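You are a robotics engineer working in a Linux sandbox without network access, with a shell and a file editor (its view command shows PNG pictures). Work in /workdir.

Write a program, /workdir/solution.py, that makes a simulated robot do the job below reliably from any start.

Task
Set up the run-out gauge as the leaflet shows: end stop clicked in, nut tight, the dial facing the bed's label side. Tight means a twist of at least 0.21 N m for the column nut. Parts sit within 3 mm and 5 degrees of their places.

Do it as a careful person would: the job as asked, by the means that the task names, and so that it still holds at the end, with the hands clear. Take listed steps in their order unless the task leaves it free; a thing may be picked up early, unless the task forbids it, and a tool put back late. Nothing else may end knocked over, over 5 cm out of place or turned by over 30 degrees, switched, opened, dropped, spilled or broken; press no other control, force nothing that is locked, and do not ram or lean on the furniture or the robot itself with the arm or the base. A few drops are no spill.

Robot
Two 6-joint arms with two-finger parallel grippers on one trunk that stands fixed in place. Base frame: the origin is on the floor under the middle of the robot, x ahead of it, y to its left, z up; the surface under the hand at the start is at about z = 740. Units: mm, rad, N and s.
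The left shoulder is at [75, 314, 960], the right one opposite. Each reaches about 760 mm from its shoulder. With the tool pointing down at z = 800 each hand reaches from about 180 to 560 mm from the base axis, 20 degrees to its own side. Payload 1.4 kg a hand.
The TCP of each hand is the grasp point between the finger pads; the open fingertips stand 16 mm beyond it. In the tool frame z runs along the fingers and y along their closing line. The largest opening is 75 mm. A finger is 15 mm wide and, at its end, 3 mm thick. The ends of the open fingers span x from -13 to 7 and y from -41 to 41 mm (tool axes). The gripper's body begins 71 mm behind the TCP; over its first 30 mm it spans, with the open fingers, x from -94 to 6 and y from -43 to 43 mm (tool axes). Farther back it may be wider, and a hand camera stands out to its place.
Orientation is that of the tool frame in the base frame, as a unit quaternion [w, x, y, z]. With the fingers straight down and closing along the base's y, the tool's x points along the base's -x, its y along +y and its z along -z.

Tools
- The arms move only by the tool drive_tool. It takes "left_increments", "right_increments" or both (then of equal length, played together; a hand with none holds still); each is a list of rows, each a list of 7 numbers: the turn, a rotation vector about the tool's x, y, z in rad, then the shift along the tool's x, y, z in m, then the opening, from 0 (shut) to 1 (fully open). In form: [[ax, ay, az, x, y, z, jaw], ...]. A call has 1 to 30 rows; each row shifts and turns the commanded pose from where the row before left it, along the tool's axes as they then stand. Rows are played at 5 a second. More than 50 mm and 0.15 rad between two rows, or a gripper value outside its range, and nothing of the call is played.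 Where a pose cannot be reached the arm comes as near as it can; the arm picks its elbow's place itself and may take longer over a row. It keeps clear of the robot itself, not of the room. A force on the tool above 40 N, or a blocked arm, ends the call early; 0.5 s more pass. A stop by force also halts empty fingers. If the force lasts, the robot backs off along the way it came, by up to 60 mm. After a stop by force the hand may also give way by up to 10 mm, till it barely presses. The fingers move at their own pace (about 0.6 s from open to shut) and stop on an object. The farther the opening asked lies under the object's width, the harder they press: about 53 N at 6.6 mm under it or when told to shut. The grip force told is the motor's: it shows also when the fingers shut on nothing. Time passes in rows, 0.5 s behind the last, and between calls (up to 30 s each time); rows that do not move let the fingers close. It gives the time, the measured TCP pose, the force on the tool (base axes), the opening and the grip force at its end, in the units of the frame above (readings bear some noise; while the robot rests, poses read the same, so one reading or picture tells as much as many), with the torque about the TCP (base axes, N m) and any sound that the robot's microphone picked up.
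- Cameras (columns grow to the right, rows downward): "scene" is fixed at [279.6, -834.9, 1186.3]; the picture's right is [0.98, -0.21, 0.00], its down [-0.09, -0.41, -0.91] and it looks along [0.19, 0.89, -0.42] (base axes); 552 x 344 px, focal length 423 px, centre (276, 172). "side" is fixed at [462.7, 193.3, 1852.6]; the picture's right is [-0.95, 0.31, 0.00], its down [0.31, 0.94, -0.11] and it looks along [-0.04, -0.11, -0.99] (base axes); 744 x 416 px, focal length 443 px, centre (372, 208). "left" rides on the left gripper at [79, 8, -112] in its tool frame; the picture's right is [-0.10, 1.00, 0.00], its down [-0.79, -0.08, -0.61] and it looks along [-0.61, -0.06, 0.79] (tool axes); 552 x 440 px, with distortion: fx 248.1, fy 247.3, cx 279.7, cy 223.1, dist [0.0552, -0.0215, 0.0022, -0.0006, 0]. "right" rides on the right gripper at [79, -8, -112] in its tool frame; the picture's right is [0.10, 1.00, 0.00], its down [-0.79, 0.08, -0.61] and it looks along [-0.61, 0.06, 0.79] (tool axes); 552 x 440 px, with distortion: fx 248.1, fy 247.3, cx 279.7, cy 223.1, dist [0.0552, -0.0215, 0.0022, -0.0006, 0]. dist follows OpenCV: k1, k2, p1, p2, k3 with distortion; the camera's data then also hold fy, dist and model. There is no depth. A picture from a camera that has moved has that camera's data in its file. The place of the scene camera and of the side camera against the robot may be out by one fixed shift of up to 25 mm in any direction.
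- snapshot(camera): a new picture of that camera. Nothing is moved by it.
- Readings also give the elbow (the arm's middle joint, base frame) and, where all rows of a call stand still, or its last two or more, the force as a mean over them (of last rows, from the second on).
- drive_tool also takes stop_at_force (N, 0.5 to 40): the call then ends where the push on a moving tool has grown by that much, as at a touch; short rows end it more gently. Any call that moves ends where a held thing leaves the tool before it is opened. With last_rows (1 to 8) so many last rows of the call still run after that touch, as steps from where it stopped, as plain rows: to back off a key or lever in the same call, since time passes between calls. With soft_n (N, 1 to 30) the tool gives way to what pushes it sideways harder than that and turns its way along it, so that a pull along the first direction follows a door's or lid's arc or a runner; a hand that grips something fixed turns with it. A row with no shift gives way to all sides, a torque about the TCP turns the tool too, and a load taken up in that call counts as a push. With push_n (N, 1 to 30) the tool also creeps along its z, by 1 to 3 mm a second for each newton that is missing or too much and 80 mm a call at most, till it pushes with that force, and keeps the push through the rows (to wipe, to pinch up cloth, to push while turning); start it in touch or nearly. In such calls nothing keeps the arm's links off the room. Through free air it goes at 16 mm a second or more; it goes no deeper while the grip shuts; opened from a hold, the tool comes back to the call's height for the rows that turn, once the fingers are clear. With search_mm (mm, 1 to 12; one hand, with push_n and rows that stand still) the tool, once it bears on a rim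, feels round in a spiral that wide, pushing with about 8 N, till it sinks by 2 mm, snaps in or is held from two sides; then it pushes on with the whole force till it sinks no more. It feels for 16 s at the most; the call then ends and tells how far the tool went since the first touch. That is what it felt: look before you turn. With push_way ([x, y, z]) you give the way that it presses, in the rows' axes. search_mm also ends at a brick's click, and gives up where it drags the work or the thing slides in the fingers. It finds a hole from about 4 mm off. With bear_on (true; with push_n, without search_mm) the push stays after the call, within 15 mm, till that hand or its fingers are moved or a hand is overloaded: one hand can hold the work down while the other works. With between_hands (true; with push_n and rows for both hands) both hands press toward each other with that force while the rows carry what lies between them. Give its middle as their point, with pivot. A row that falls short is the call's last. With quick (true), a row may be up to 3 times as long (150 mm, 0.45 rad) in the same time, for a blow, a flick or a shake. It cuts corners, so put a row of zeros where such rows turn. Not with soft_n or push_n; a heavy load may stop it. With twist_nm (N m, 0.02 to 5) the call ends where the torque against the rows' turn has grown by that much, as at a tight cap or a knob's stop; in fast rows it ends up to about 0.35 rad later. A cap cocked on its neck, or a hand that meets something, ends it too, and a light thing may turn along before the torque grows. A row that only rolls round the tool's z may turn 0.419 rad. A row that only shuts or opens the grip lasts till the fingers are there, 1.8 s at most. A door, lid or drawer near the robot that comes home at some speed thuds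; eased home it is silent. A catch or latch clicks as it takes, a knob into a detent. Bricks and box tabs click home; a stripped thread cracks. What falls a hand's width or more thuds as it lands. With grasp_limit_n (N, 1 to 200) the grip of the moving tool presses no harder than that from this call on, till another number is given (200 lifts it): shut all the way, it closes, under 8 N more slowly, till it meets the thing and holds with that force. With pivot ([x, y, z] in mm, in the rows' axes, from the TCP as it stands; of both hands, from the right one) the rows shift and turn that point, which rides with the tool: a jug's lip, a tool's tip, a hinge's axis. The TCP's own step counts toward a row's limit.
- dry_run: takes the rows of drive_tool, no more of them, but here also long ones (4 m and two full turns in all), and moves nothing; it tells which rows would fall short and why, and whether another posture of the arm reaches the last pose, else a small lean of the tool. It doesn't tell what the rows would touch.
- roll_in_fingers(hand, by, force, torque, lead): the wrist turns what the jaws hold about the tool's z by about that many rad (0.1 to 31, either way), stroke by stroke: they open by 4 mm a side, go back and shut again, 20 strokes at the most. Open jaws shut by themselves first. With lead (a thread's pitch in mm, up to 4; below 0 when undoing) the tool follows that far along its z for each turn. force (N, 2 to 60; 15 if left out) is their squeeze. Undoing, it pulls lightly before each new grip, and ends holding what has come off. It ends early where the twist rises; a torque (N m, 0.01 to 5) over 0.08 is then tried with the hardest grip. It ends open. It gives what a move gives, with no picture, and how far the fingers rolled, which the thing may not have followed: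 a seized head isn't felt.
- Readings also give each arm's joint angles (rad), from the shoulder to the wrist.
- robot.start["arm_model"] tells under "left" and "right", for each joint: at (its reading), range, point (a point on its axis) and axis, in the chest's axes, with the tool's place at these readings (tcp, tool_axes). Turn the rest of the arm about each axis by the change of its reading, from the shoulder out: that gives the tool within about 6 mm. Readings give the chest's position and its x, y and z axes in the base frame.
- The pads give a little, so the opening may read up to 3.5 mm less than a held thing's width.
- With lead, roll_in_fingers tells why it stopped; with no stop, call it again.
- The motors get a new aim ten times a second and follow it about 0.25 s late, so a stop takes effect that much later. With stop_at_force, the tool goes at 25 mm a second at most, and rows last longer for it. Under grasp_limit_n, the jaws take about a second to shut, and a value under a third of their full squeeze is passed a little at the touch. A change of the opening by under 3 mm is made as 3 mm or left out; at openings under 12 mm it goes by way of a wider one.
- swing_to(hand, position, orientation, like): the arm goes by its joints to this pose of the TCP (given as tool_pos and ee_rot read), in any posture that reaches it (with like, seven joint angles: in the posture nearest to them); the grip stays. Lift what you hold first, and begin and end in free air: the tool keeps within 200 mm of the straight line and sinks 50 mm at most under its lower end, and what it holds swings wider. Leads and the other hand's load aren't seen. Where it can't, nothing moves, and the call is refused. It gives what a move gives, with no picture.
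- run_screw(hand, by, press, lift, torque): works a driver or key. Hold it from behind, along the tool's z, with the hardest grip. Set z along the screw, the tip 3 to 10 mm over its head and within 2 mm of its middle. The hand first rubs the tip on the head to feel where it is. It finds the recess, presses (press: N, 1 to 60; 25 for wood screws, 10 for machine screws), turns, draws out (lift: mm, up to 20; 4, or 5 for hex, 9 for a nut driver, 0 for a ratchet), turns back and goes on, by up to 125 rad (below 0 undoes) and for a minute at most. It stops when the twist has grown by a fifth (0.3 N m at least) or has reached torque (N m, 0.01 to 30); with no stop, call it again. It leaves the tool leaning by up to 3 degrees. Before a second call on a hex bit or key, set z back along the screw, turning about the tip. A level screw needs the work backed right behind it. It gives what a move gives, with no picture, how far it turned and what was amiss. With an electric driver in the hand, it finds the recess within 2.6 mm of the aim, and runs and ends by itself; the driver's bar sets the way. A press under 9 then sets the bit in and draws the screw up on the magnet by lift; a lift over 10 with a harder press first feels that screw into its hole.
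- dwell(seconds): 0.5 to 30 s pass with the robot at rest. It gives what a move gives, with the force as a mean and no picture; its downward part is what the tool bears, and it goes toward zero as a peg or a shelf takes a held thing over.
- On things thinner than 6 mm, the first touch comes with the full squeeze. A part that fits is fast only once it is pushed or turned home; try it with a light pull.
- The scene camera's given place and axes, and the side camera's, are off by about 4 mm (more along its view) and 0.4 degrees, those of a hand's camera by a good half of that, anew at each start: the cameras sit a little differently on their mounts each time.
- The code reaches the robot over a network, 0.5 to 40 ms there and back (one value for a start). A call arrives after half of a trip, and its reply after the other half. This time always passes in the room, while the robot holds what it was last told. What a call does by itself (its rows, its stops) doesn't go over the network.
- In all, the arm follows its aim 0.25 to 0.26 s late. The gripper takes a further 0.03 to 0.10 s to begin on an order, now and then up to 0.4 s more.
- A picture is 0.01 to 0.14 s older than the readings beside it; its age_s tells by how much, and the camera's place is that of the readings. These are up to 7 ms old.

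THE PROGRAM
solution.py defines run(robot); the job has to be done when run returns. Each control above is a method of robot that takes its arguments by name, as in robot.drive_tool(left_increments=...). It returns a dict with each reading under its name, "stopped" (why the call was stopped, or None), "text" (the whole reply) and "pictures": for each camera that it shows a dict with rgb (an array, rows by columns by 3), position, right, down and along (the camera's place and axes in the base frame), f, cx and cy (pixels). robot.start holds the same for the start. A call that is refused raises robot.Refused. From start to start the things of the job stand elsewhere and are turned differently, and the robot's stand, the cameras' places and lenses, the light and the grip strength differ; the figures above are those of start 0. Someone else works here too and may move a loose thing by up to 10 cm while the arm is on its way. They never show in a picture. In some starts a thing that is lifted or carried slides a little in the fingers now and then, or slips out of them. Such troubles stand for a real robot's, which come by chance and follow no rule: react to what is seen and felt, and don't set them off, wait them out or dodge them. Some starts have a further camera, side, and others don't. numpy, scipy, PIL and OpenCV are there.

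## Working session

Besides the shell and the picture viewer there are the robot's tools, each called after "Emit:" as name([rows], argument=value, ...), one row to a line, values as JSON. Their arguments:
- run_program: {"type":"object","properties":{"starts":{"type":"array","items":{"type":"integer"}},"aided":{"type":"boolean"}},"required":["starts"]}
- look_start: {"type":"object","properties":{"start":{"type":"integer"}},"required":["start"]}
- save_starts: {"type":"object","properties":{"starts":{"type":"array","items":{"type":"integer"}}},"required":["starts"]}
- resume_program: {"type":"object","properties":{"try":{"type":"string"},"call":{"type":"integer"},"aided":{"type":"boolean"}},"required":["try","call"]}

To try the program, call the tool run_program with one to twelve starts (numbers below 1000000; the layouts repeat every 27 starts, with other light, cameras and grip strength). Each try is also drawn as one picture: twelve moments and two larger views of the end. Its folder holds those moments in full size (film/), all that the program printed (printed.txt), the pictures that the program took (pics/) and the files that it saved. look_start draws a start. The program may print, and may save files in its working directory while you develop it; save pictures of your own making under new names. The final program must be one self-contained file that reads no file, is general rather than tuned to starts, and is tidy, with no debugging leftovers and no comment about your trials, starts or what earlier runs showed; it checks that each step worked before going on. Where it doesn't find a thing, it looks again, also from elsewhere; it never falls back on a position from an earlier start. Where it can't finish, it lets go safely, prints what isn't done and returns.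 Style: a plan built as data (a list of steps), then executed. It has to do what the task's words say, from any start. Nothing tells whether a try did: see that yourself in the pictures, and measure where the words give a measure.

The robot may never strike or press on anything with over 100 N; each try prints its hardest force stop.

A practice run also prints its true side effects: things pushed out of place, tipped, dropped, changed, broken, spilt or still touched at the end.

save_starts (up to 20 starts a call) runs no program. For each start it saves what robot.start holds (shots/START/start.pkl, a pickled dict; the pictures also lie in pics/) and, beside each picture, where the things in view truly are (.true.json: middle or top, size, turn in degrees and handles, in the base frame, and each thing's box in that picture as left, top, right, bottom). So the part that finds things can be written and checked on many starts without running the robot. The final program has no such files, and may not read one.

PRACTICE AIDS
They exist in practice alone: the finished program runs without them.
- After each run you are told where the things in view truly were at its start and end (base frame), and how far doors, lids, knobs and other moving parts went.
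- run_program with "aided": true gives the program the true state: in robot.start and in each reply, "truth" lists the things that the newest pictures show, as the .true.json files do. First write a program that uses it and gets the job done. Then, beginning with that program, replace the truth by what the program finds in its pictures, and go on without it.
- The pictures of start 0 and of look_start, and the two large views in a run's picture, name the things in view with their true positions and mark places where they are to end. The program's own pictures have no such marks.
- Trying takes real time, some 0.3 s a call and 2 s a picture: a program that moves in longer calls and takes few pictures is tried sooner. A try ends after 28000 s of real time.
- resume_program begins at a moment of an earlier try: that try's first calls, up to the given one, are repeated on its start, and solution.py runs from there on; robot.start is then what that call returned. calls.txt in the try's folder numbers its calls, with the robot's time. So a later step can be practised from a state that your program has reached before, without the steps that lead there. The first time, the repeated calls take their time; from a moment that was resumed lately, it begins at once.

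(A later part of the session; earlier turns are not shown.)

Emit:
run_program(starts=[90,96,77,73,76,86,87,75])

```text
start 90: the program ran to its end; ended at 1523 s after 1117 calls; force stops 0; side effects: none; picture: runs/031_start90/film.png
truly, at the start (base frame, mm): gauge bed middle [552.0, 40.0, 763.0], turned -94.0 degrees; roller stand middle [433.0, 434.0, 760.0], turned 142.0 degrees; roller stand middle [436.0, 189.0, 760.0], turned 156.0 degrees; steel roller middle [483.0, 300.0, 775.0], turned -102.0 degrees; steel roller middle [528.0, 290.0, 775.0], turned -102.0 degrees; steel roller middle [574.0, 281.0, 775.0], turned -102.0 degrees; steel roller middle [619.0, 271.0, 775.0], turned -102.0 degrees; square column middle [565.0, -299.0, 808.0], turned -106.0 degrees; test bar middle [412.0, 23.0, 764.0], turned -110.0 degrees; dial arm middle [434.0, -162.0, 747.0], turned -33.0 degrees; small dial indicator middle [682.0, -179.0, 749.0], turned -7.0 degrees; brass end stop middle [582.0, -239.0, 805.0], turned -106.0 degrees; column nut middle [334.0, -333.0, 747.0], turned 41.0 degrees; long spacer middle [373.0, -537.0, 751.0], turned -96.0 degrees; long spacer middle [366.0, -607.0, 751.0], turned -96.0 degrees; short spacer middle [445.0, -525.0, 746.0], turned -96.0 degrees
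truly, at the end (base frame, mm): gauge bed middle [552.0, 40.0, 763.0], turned -94.0 degrees; roller stand middle [525.0, -33.0, 778.0], turned 86.0 degrees; roller stand middle [535.0, 117.0, 778.0], turned 86.0 degrees; steel roller middle [552.0, 115.0, 793.0], turned -94.0 degrees; steel roller middle [518.0, 118.0, 793.0], turned -94.0 degrees; steel roller middle [542.0, -35.0, 793.0], turned 86.0 degrees; steel roller middle [509.0, -33.0, 793.0], turned -94.0 degrees; square column middle [587.0, 38.0, 812.0], turned -94.0 degrees; test bar middle [530.0, 43.0, 804.0], turned -94.0 degrees; dial arm middle [558.0, 39.0, 841.0], turned -94.0 degrees; small dial indicator middle [529.0, 41.0, 860.0], turned -94.0 degrees; brass end stop middle [538.0, 170.0, 781.0], turned -31.0 degrees; column nut middle [587.0, 38.0, 855.0], turned 118.0 degrees; long spacer middle [373.0, -537.0, 751.0], turned -96.0 degrees; long spacer middle [366.0, -607.0, 751.0], turned -96.0 degrees; short spacer middle [445.0, -525.0, 746.0], turned -96.0 degrees
fit the third roller: the roller has slipped out of the fingers; trying again
fit the column: the right hand has not got to where it was sent; trying again
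fit the column: the column cannot be brought to its place; trying again
fit the column: the column cannot be brought to its place; trying again
fit the column: the left hand has not got to where it was sent; trying again
fit the column: the left hand has not got to where it was sent; trying again
fit the test bar: the test bar has slipped out of the fingers; trying again
fit the dial arm: the dial arm has slipped out of the fingers; trying again
fit the dial: the dial has slipped out of the fingers; trying again
DONE

start 96: the program ran to its end; ended at 745 s after 485 calls; force stops 0; side effects: none; picture: runs/031_start96/film.png
truly, at the start (base frame, mm): gauge bed middle [478.0, 41.0, 763.0], turned -84.0 degrees; roller stand middle [380.0, 262.0, 760.0], turned 101.0 degrees; roller stand middle [688.0, 301.0, 760.0], turned 76.0 degrees; steel roller middle [459.0, 259.0, 775.0], turned -88.0 degrees; steel roller middle [505.0, 260.0, 775.0], turned -88.0 degrees; steel roller middle [551.0, 262.0, 775.0], turned -88.0 degrees; steel roller middle [597.0, 263.0, 775.0], turned -88.0 degrees; square column middle [628.0, -285.0, 808.0], turned -85.0 degrees; test bar middle [342.0, 43.0, 764.0], turned -104.0 degrees; dial arm middle [732.0, -283.0, 747.0], turned -174.0 degrees; small dial indicator middle [524.0, -187.0, 749.0], turned -176.0 degrees; brass end stop middle [623.0, -223.0, 805.0], turned -85.0 degrees; column nut middle [352.0, -116.0, 747.0], turned -85.0 degrees; nylon bar rest middle [342.0, 43.0, 753.0], turned -104.0 degrees; nylon roller holder middle [528.0, 261.0, 760.0], turned -88.0 degrees; short spacer middle [543.0, -536.0, 746.0], turned -83.0 degrees
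truly, at the end (base frame, mm): gauge bed middle [478.0, 41.0, 763.0], turned -84.0 degrees; roller stand middle [448.0, 113.0, 778.0], turned 96.0 degrees; roller stand middle [463.0, -36.0, 778.0], turned 96.0 degrees; steel roller middle [465.0, 115.0, 793.0], turned -84.0 degrees; steel roller middle [431.0, 111.0, 793.0], turned -84.0 degrees; steel roller middle [480.0, -35.0, 793.0], turned -84.0 degrees; steel roller middle [447.0, -37.0, 793.0], turned -84.0 degrees; square column middle [513.0, 44.0, 812.0], turned -84.0 degrees; test bar middle [456.0, 39.0, 805.0], turned -84.0 degrees; dial arm middle [759.0, -271.0, 747.0], turned -129.0 degrees; small dial indicator middle [524.0, -187.0, 749.0], turned -176.0 degrees; brass end stop middle [442.0, 166.0, 781.0], turned -33.0 degrees; column nut middle [352.0, -116.0, 747.0], turned -85.0 degrees; long spacer middle [476.0, -564.0, 751.0], turned -83.0 degrees; short spacer middle [543.0, -536.0, 746.0], turned -83.0 degrees; nylon gauge holder middle [597.0, -285.0, 761.0], turned -91.0 degrees
fit the first stand: the roller stand has slipped out of the fingers; trying again
fit the second stand: the left arm was stopped on its way: stopped in row 5 (left hand): the held thing left the tool; the commanded pose is now the measured one; trying again
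fit the second roller: the roller has slipped out of the fingers; trying again
fit the test bar: the test bar is not where it was; trying again
fit the test bar: the test bar has slipped out of the fingers; trying again
fit the dial arm: no hand can grip the dial arm; trying again
fit the dial arm: no hand can grip the dial arm; trying again
fit the dial arm: no hand can grip the dial arm; trying again
fit the dial arm: no hand can grip the dial arm; trying again
fit the dial arm: no hand can grip the dial arm; trying again
GAVE UP fit the dial arm no hand can grip the dial arm

start 77: the program ran to its end; ended at 1149 s after 708 calls; force stops 0; side effects: none; picture: runs/031_start77/film.png
truly, at the start (base frame, mm): gauge bed middle [378.0, 225.0, 763.0], turned 80.0 degrees; roller stand middle [302.0, 537.0, 760.0], turned 69.0 degrees; roller stand middle [209.0, 509.0, 760.0], turned -156.0 degrees; steel roller middle [277.0, 441.0, 775.0], turned -87.0 degrees; steel roller middle [323.0, 444.0, 775.0], turned -87.0 degrees; steel roller middle [369.0, 446.0, 775.0], turned -87.0 degrees; steel roller middle [415.0, 449.0, 775.0], turned -87.0 degrees; square column middle [523.0, -89.0, 808.0], turned -82.0 degrees; test bar middle [209.0, 252.0, 764.0], turned -95.0 degrees; dial arm middle [327.0, -75.0, 747.0], turned -33.0 degrees; small dial indicator middle [471.0, -55.0, 749.0], turned 167.0 degrees; brass end stop middle [515.0, -28.0, 805.0], turned -82.0 degrees; column nut middle [269.0, 5.0, 747.0], turned 121.0 degrees; nylon bar rest middle [209.0, 252.0, 753.0], turned -95.0 degrees; nylon roller holder middle [346.0, 445.0, 760.0], turned -87.0 degrees; nylon gauge holder middle [523.0, -89.0, 761.0], turned -82.0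 degrees
truly, at the end (base frame, mm): gauge bed middle [378.0, 225.0, 763.0], turned 80.0 degrees; roller stand middle [412.0, 295.0, 778.0], turned 80.0 degrees; roller stand middle [387.0, 147.0, 778.0], turned 80.0 degrees; steel roller middle [370.0, 150.0, 793.0], turned -100.0 degrees; steel roller middle [403.0, 144.0, 793.0], turned -100.0 degrees; steel roller middle [395.0, 298.0, 793.0], turned -100.0 degrees; steel roller middle [428.0, 293.0, 793.0], turned -100.0 degrees; square column middle [343.0, 231.0, 812.0], turned -10.0 degrees; test bar middle [399.0, 220.0, 804.0], turned 80.0 degrees; dial arm middle [372.0, 226.0, 841.0], turned 80.0 degrees; small dial indicator middle [401.0, 221.0, 860.0], turned 80.0 degrees; brass end stop middle [378.0, 94.0, 781.0], turned 25.0 degrees; column nut middle [343.0, 231.0, 855.0], turned 75.0 degrees; long spacer middle [316.0, -380.0, 751.0], turned -86.0 degrees; long spacer middle [321.0, -450.0, 751.0], turned -86.0 degrees; nylon roller holder middle [346.0, 445.0, 760.0], turned -87.0 degrees
fit the first roller: the roller has slipped out of the fingers; trying again
fit the end stop: the end stop has slipped out of the fingers; trying again
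fit the end stop: the end stop has slipped out of the fingers; trying again
fit the test bar: the test bar has slipped out of the fingers; trying again
fit the nut: the column nut has slipped out of the fingers; trying again
DONE

start 73: the program ran to its end; ended at 924 s after 617 calls; force stops 0; side effects: runout nut is still touched; picture: runs/031_start73/film.png
truly, at the start (base frame, mm): gauge bed middle [435.0, -2.0, 763.0], turned -79.0 degrees; roller stand middle [283.0, 239.0, 760.0], turned -16.0 degrees; roller stand middle [467.0, 349.0, 760.0], turned 118.0 degrees; steel roller middle [400.0, 224.0, 775.0], turned -87.0 degrees; steel roller middle [446.0, 227.0, 775.0], turned -87.0 degrees; steel roller middle [492.0, 229.0, 775.0], turned -87.0 degrees; steel roller middle [538.0, 231.0, 775.0], turned -87.0 degrees; square column middle [456.0, -315.0, 808.0], turned -121.0 degrees; test bar middle [294.0, -22.0, 764.0], turned -86.0 degrees; dial arm middle [238.0, -209.0, 747.0], turned -7.0 degrees; small dial indicator middle [330.0, -431.0, 749.0], turned -27.0 degrees; brass end stop middle [488.0, -262.0, 805.0], turned -121.0 degrees; column nut middle [263.0, -370.0, 747.0], turned -176.0 degrees; nylon bar rest middle [294.0, -22.0, 753.0], turned -86.0 degrees; nylon roller holder middle [469.0, 228.0, 760.0], turned -87.0 degrees; nylon gauge holder middle [456.0, -315.0, 761.0], turned -121.0 degrees
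truly, at the end (base frame, mm): gauge bed middle [436.0, -2.0, 763.0], turned -79.0 degrees; roller stand middle [400.0, 67.0, 778.0], turned -79.0 degrees; roller stand middle [428.0, -80.0, 778.0], turned 100.0 degrees; steel roller middle [416.0, 71.0, 793.0], turned -79.0 degrees; steel roller middle [383.0, 64.0, 793.0], turned -79.0 degrees; steel roller middle [444.0, -77.0, 793.0], turned -79.0 degrees; steel roller middle [411.0, -83.0, 793.0], turned -79.0 degrees; square column middle [471.0, 5.0, 812.0], turned -79.0 degrees; test bar middle [414.0, -6.0, 805.0], turned -79.0 degrees; dial arm middle [442.0, -1.0, 840.0], turned -79.0 degrees; small dial indicator middle [330.0, -431.0, 749.0], turned -27.0 degrees; brass end stop middle [390.0, 120.0, 781.0], turned -19.0 degrees; column nut middle [236.0, -410.0, 976.0], turned 112.0 degrees; long spacer middle [322.0, -541.0, 751.0], turned -91.0 degrees; short spacer middle [393.0, -522.0, 746.0], turned -91.0 degrees; long spacer middle [321.0, -611.0, 751.0], turned -91.0 degrees
fit the first roller: the roller has slipped out of the fingers; trying again
fit the second roller: the roller has slipped out of the fingers; trying again
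fit the end stop: the end stop has slipped out of the fingers; trying again
fit the nut: the column nut has slipped out of the fingers; trying again
fit the nut: the column is not where it was; trying again
fit the nut: the column is not where it was; trying again
fit the nut: the column is not where it was; trying again
fit the nut: the bed is not to be found; trying again
GAVE UP fit the nut the bed is not to be found

start 76: the program ran to its end; ended at 617 s after 413 calls; force stops 0; side effects: none; picture: runs/031_start76/film.png
truly, at the start (base frame, mm): gauge bed middle [517.0, -33.0, 763.0], turned -88.0 degrees; roller stand middle [394.0, 308.0, 760.0], turned -170.0 degrees; roller stand middle [503.0, 365.0, 760.0], turned -64.0 degrees; steel roller middle [474.0, 236.0, 775.0], turned -93.0 degrees; steel roller middle [520.0, 233.0, 775.0], turned -93.0 degrees; steel roller middle [566.0, 231.0, 775.0], turned -93.0 degrees; steel roller middle [612.0, 228.0, 775.0], turned -93.0 degrees; square column middle [657.0, -327.0, 808.0], turned -109.0 degrees; test bar middle [389.0, -5.0, 764.0], turned -91.0 degrees; dial arm middle [399.0, -270.0, 747.0], turned -122.0 degrees; small dial indicator middle [553.0, -254.0, 749.0], turned 72.0 degrees; brass end stop middle [678.0, -268.0, 805.0], turned -109.0 degrees; column nut middle [516.0, -340.0, 747.0], turned 88.0 degrees; long spacer middle [444.0, -564.0, 751.0], turned -91.0 degrees; long spacer middle [442.0, -634.0, 751.0], turned -91.0 degrees; short spacer middle [514.0, -546.0, 746.0], turned -91.0 degrees
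truly, at the end (base frame, mm): gauge bed middle [517.0, -33.0, 763.0], turned -88.0 degrees; roller stand middle [493.0, 41.0, 778.0], turned -88.0 degrees; roller stand middle [498.0, -109.0, 778.0], turned -88.0 degrees; steel roller middle [509.0, 41.0, 793.0], turned -88.0 degrees; steel roller middle [476.0, 40.0, 793.0], turned 92.0 degrees; steel roller middle [514.0, -109.0, 793.0], turned -88.0 degrees; steel roller middle [481.0, -110.0, 793.0], turned -88.0 degrees; square column middle [553.0, -32.0, 812.0], turned -88.0 degrees; test bar middle [418.0, -15.0, 744.0], turned -91.0 degrees; dial arm middle [399.0, -270.0, 747.0], turned -122.0 degrees; small dial indicator middle [553.0, -254.0, 749.0], turned 72.0 degrees; brass end stop middle [491.0, 94.0, 781.0], turned -58.0 degrees; column nut middle [516.0, -340.0, 747.0], turned 88.0 degrees; long spacer middle [444.0, -564.0, 751.0], turned -91.0 degrees; long spacer middle [442.0, -634.0, 751.0], turned -91.0 degrees; nylon roller holder middle [542.0, 234.0, 760.0], turned -95.0 degrees
fit the first stand: the roller stand has slipped out of the fingers; trying again
fit the second stand: the left arm was stopped on its way: stopped in row 7 (left hand): the held thing left the tool; the commanded pose is now the measured one; trying again
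fit the second roller: the roller has slipped out of the fingers; trying again
fit the test bar: the test bar has slipped out of the fingers; trying again
fit the test bar: no hand can grip the test bar; trying again
fit the test bar: no hand can grip the test bar; trying again
fit the test bar: no hand can grip the test bar; trying again
fit the test bar: no hand can grip the test bar; trying again
GAVE UP fit the test bar no hand can grip the test bar

start 86: the program ran to its end; ended at 1094 s after 710 calls; force stops 0; side effects: none; picture: runs/031_start86/film.png
truly, at the start (base frame, mm): gauge bed middle [531.0, 152.0, 763.0], turned 79.0 degrees; roller stand middle [313.0, 351.0, 760.0], turned -97.0 degrees; roller stand middle [450.0, 513.0, 760.0], turned 19.0 degrees; steel roller middle [423.0, 396.0, 775.0], turned -85.0 degrees; steel roller middle [469.0, 400.0, 775.0], turned -85.0 degrees; steel roller middle [514.0, 403.0, 775.0], turned -85.0 degrees; steel roller middle [560.0, 407.0, 775.0], turned -85.0 degrees; square column middle [487.0, -151.0, 808.0], turned -113.0 degrees; test bar middle [350.0, 162.0, 764.0], turned -74.0 degrees; dial arm middle [624.0, -321.0, 747.0], turned -148.0 degrees; small dial indicator middle [344.0, -226.0, 749.0], turned -70.0 degrees; brass end stop middle [511.0, -94.0, 805.0], turned -113.0 degrees; column nut middle [350.0, 1.0, 747.0], turned 90.0 degrees; nylon bar rest middle [350.0, 162.0, 753.0], turned -74.0 degrees; nylon roller holder middle [491.0, 402.0, 760.0], turned -85.0 degrees; nylon gauge holder middle [487.0, -151.0, 761.0], turned -113.0 degrees
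truly, at the end (base frame, mm): gauge bed middle [531.0, 152.0, 763.0], turned 79.0 degrees; roller stand middle [539.0, 74.0, 778.0], turned -101.0 degrees; roller stand middle [567.0, 221.0, 778.0], turned -101.0 degrees; steel roller middle [523.0, 77.0, 793.0], turned -101.0 degrees; steel roller middle [556.0, 71.0, 793.0], turned -101.0 degrees; steel roller middle [551.0, 225.0, 793.0], turned -101.0 degrees; steel roller middle [584.0, 218.0, 793.0], turned -101.0 degrees; square column middle [497.0, 158.0, 812.0], turned -101.0 degrees; test bar middle [553.0, 147.0, 804.0], turned 79.0 degrees; dial arm middle [526.0, 153.0, 841.0], turned 79.0 degrees; small dial indicator middle [554.0, 147.0, 860.0], turned 78.0 degrees; brass end stop middle [529.0, 22.0, 781.0], turned -133.0 degrees; column nut middle [497.0, 158.0, 855.0], turned 157.0 degrees; long spacer middle [413.0, -428.0, 751.0], turned -85.0 degrees; long spacer middle [419.0, -498.0, 751.0], turned -85.0 degrees; short spacer middle [482.0, -402.0, 746.0], turned -85.0 degrees
fit the third roller: the roller has slipped out of the fingers; trying again
fit the column: the left hand has not got to where it was sent; trying again
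fit the dial: the dial has slipped out of the fingers; trying again
DONE

start 87: the program ran to its end; ended at 189 s after 128 calls; force stops 0; side effects: runout stand is still touched; picture: runs/031_start87/film.png
truly, at the start (base frame, mm): gauge bed middle [458.0, -13.0, 763.0], turned -96.0 degrees; roller stand middle [499.0, 334.0, 760.0], turned 59.0 degrees; roller stand middle [414.0, 320.0, 760.0], turned 97.0 degrees; steel roller middle [406.0, 232.0, 775.0], turned -105.0 degrees; steel roller middle [451.0, 220.0, 775.0], turned -105.0 degrees; steel roller middle [495.0, 208.0, 775.0], turned -105.0 degrees; steel roller middle [540.0, 196.0, 775.0], turned -105.0 degrees; square column middle [557.0, -309.0, 808.0], turned -93.0 degrees; test bar middle [335.0, 40.0, 764.0], turned -90.0 degrees; dial arm middle [475.0, -269.0, 747.0], turned 162.0 degrees; small dial indicator middle [605.0, -150.0, 749.0], turned 90.0 degrees; brass end stop middle [560.0, -247.0, 805.0], turned -93.0 degrees; column nut middle [673.0, -337.0, 747.0], turned 20.0 degrees; nylon bar rest middle [335.0, 40.0, 753.0], turned -90.0 degrees; long spacer middle [364.0, -585.0, 751.0], turned -93.0 degrees; nylon roller holder middle [473.0, 214.0, 760.0], turned -105.0 degrees
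truly, at the end (base frame, mm): gauge bed middle [458.0, -13.0, 763.0], turned -96.0 degrees; roller stand middle [238.0, 392.0, 955.0], turned 2.0 degrees; roller stand middle [443.0, 64.0, 778.0], turned 85.0 degrees; steel roller middle [406.0, 232.0, 775.0], turned -105.0 degrees; steel roller middle [451.0, 220.0, 775.0], turned -105.0 degrees; steel roller middle [495.0, 208.0, 775.0], turned -105.0 degrees; steel roller middle [540.0, 196.0, 775.0], turned -105.0 degrees; square column middle [557.0, -309.0, 808.0], turned -93.0 degrees; test bar middle [335.0, 40.0, 764.0], turned -90.0 degrees; dial arm middle [475.0, -269.0, 747.0], turned 162.0 degrees; small dial indicator middle [605.0, -150.0, 749.0], turned 90.0 degrees; brass end stop middle [560.0, -247.0, 805.0], turned -93.0 degrees; column nut middle [673.0, -337.0, 747.0], turned 20.0 degrees; long spacer middle [364.0, -585.0, 751.0], turned -93.0 degrees; short spacer middle [434.0, -568.0, 746.0], turned -93.0 degrees; long spacer middle [360.0, -655.0, 751.0], turned -93.0 degrees
fit the second stand: the roller stand has slipped out of the fingers; trying again
fit the second stand: the roller stand is not where it was; trying again
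fit the second stand: the roller stand is not where it was; trying again
fit the second stand: the left hand has not got to where it was sent; trying again
fit the second stand: the left hand has not got to where it was sent; trying again
GAVE UP fit the second stand the left hand has not got to where it was sent

start 75: the program ran to its end; ended at 1257 s after 852 calls; force stops 0; side effects: none; picture: runs/031_start75/film.png
truly, at the start (base frame, mm): gauge bed middle [490.0, 128.0, 763.0], turned -83.0 degrees; roller stand middle [302.0, 354.0, 760.0], turned 27.0 degrees; roller stand middle [435.0, 458.0, 760.0], turned -31.0 degrees; steel roller middle [402.0, 337.0, 775.0], turned -89.0 degrees; steel roller middle [448.0, 337.0, 775.0], turned -89.0 degrees; steel roller middle [494.0, 338.0, 775.0], turned -89.0 degrees; steel roller middle [540.0, 339.0, 775.0], turned -89.0 degrees; square column middle [608.0, -116.0, 808.0], turned -86.0 degrees; test bar middle [350.0, 147.0, 764.0], turned -96.0 degrees; dial arm middle [351.0, -70.0, 747.0], turned -75.0 degrees; small dial indicator middle [323.0, -228.0, 749.0], turned 34.0 degrees; brass end stop middle [603.0, -54.0, 805.0], turned -86.0 degrees; column nut middle [520.0, -144.0, 747.0], turned -150.0 degrees; nylon bar rest middle [350.0, 147.0, 753.0], turned -96.0 degrees; nylon roller holder middle [471.0, 338.0, 760.0], turned -89.0 degrees; nylon gauge holder middle [608.0, -116.0, 761.0], turned -86.0 degrees
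truly, at the end (base frame, mm): gauge bed middle [490.0, 128.0, 763.0], turned -83.0 degrees; roller stand middle [459.0, 199.0, 778.0], turned 97.0 degrees; roller stand middle [477.0, 50.0, 778.0], turned 97.0 degrees; steel roller middle [476.0, 201.0, 793.0], turned -83.0 degrees; steel roller middle [442.0, 197.0, 793.0], turned -83.0 degrees; steel roller middle [494.0, 52.0, 793.0], turned -83.0 degrees; steel roller middle [461.0, 48.0, 793.0], turned 97.0 degrees; square column middle [525.0, 132.0, 812.0], turned -84.0 degrees; test bar middle [468.0, 126.0, 805.0], turned -83.0 degrees; dial arm middle [496.0, 130.0, 841.0], turned 94.0 degrees; small dial indicator middle [467.0, 128.0, 860.0], turned -85.0 degrees; brass end stop middle [452.0, 252.0, 781.0], turned -112.0 degrees; column nut middle [525.0, 132.0, 855.0], turned -161.0 degrees; long spacer middle [411.0, -455.0, 751.0], turned -86.0 degrees; long spacer middle [416.0, -525.0, 751.0], turned -86.0 degrees; nylon roller holder middle [469.0, 336.0, 760.0], turned -88.0 degrees
fit the second stand: the roller stand has slipped out of the fingers; trying again
fit the fourth roller: the roller has slipped out of the fingers; trying again
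fit the column: the right hand has not got to where it was sent; trying again
fit the column: the right hand has not got to where it was sent; trying again
fit the test bar: the test bar does not sit in its place; trying again
fit the test bar: the test bar does not sit in its place; trying again
fit the test bar: the test bar does not sit in its place; trying again
fit the dial arm: the dial arm has slipped out of the fingers; trying again
fit the dial arm: the dial arm is not where it was; trying again
DONE
```

```bash
cd /workdir && ls && wc -l src/* && cat build.sh
```

```text
__pycache__
build.sh
dev
pics
runs
shots
solution.py
src
start0
tools_truth.py
v
   161 src/a_geom.py
   346 src/b_shape.py
   187 src/c_vision.py
   506 src/d_cell.py
   392 src/e_plan.py
   103 src/e_search.py
    68 src/f_move.py
   522 src/g_job.py
  2285 total
#!/bin/bash
cd /workdir
if [ -n "$1" ]; then cat src/[a-z]_*.py dev/hooks.py "$1" > solution.py; else cat src/[a-z]_*.py | grep -v '^\s*note(' > solution.py; fi
python -m py_compile solution.py
```

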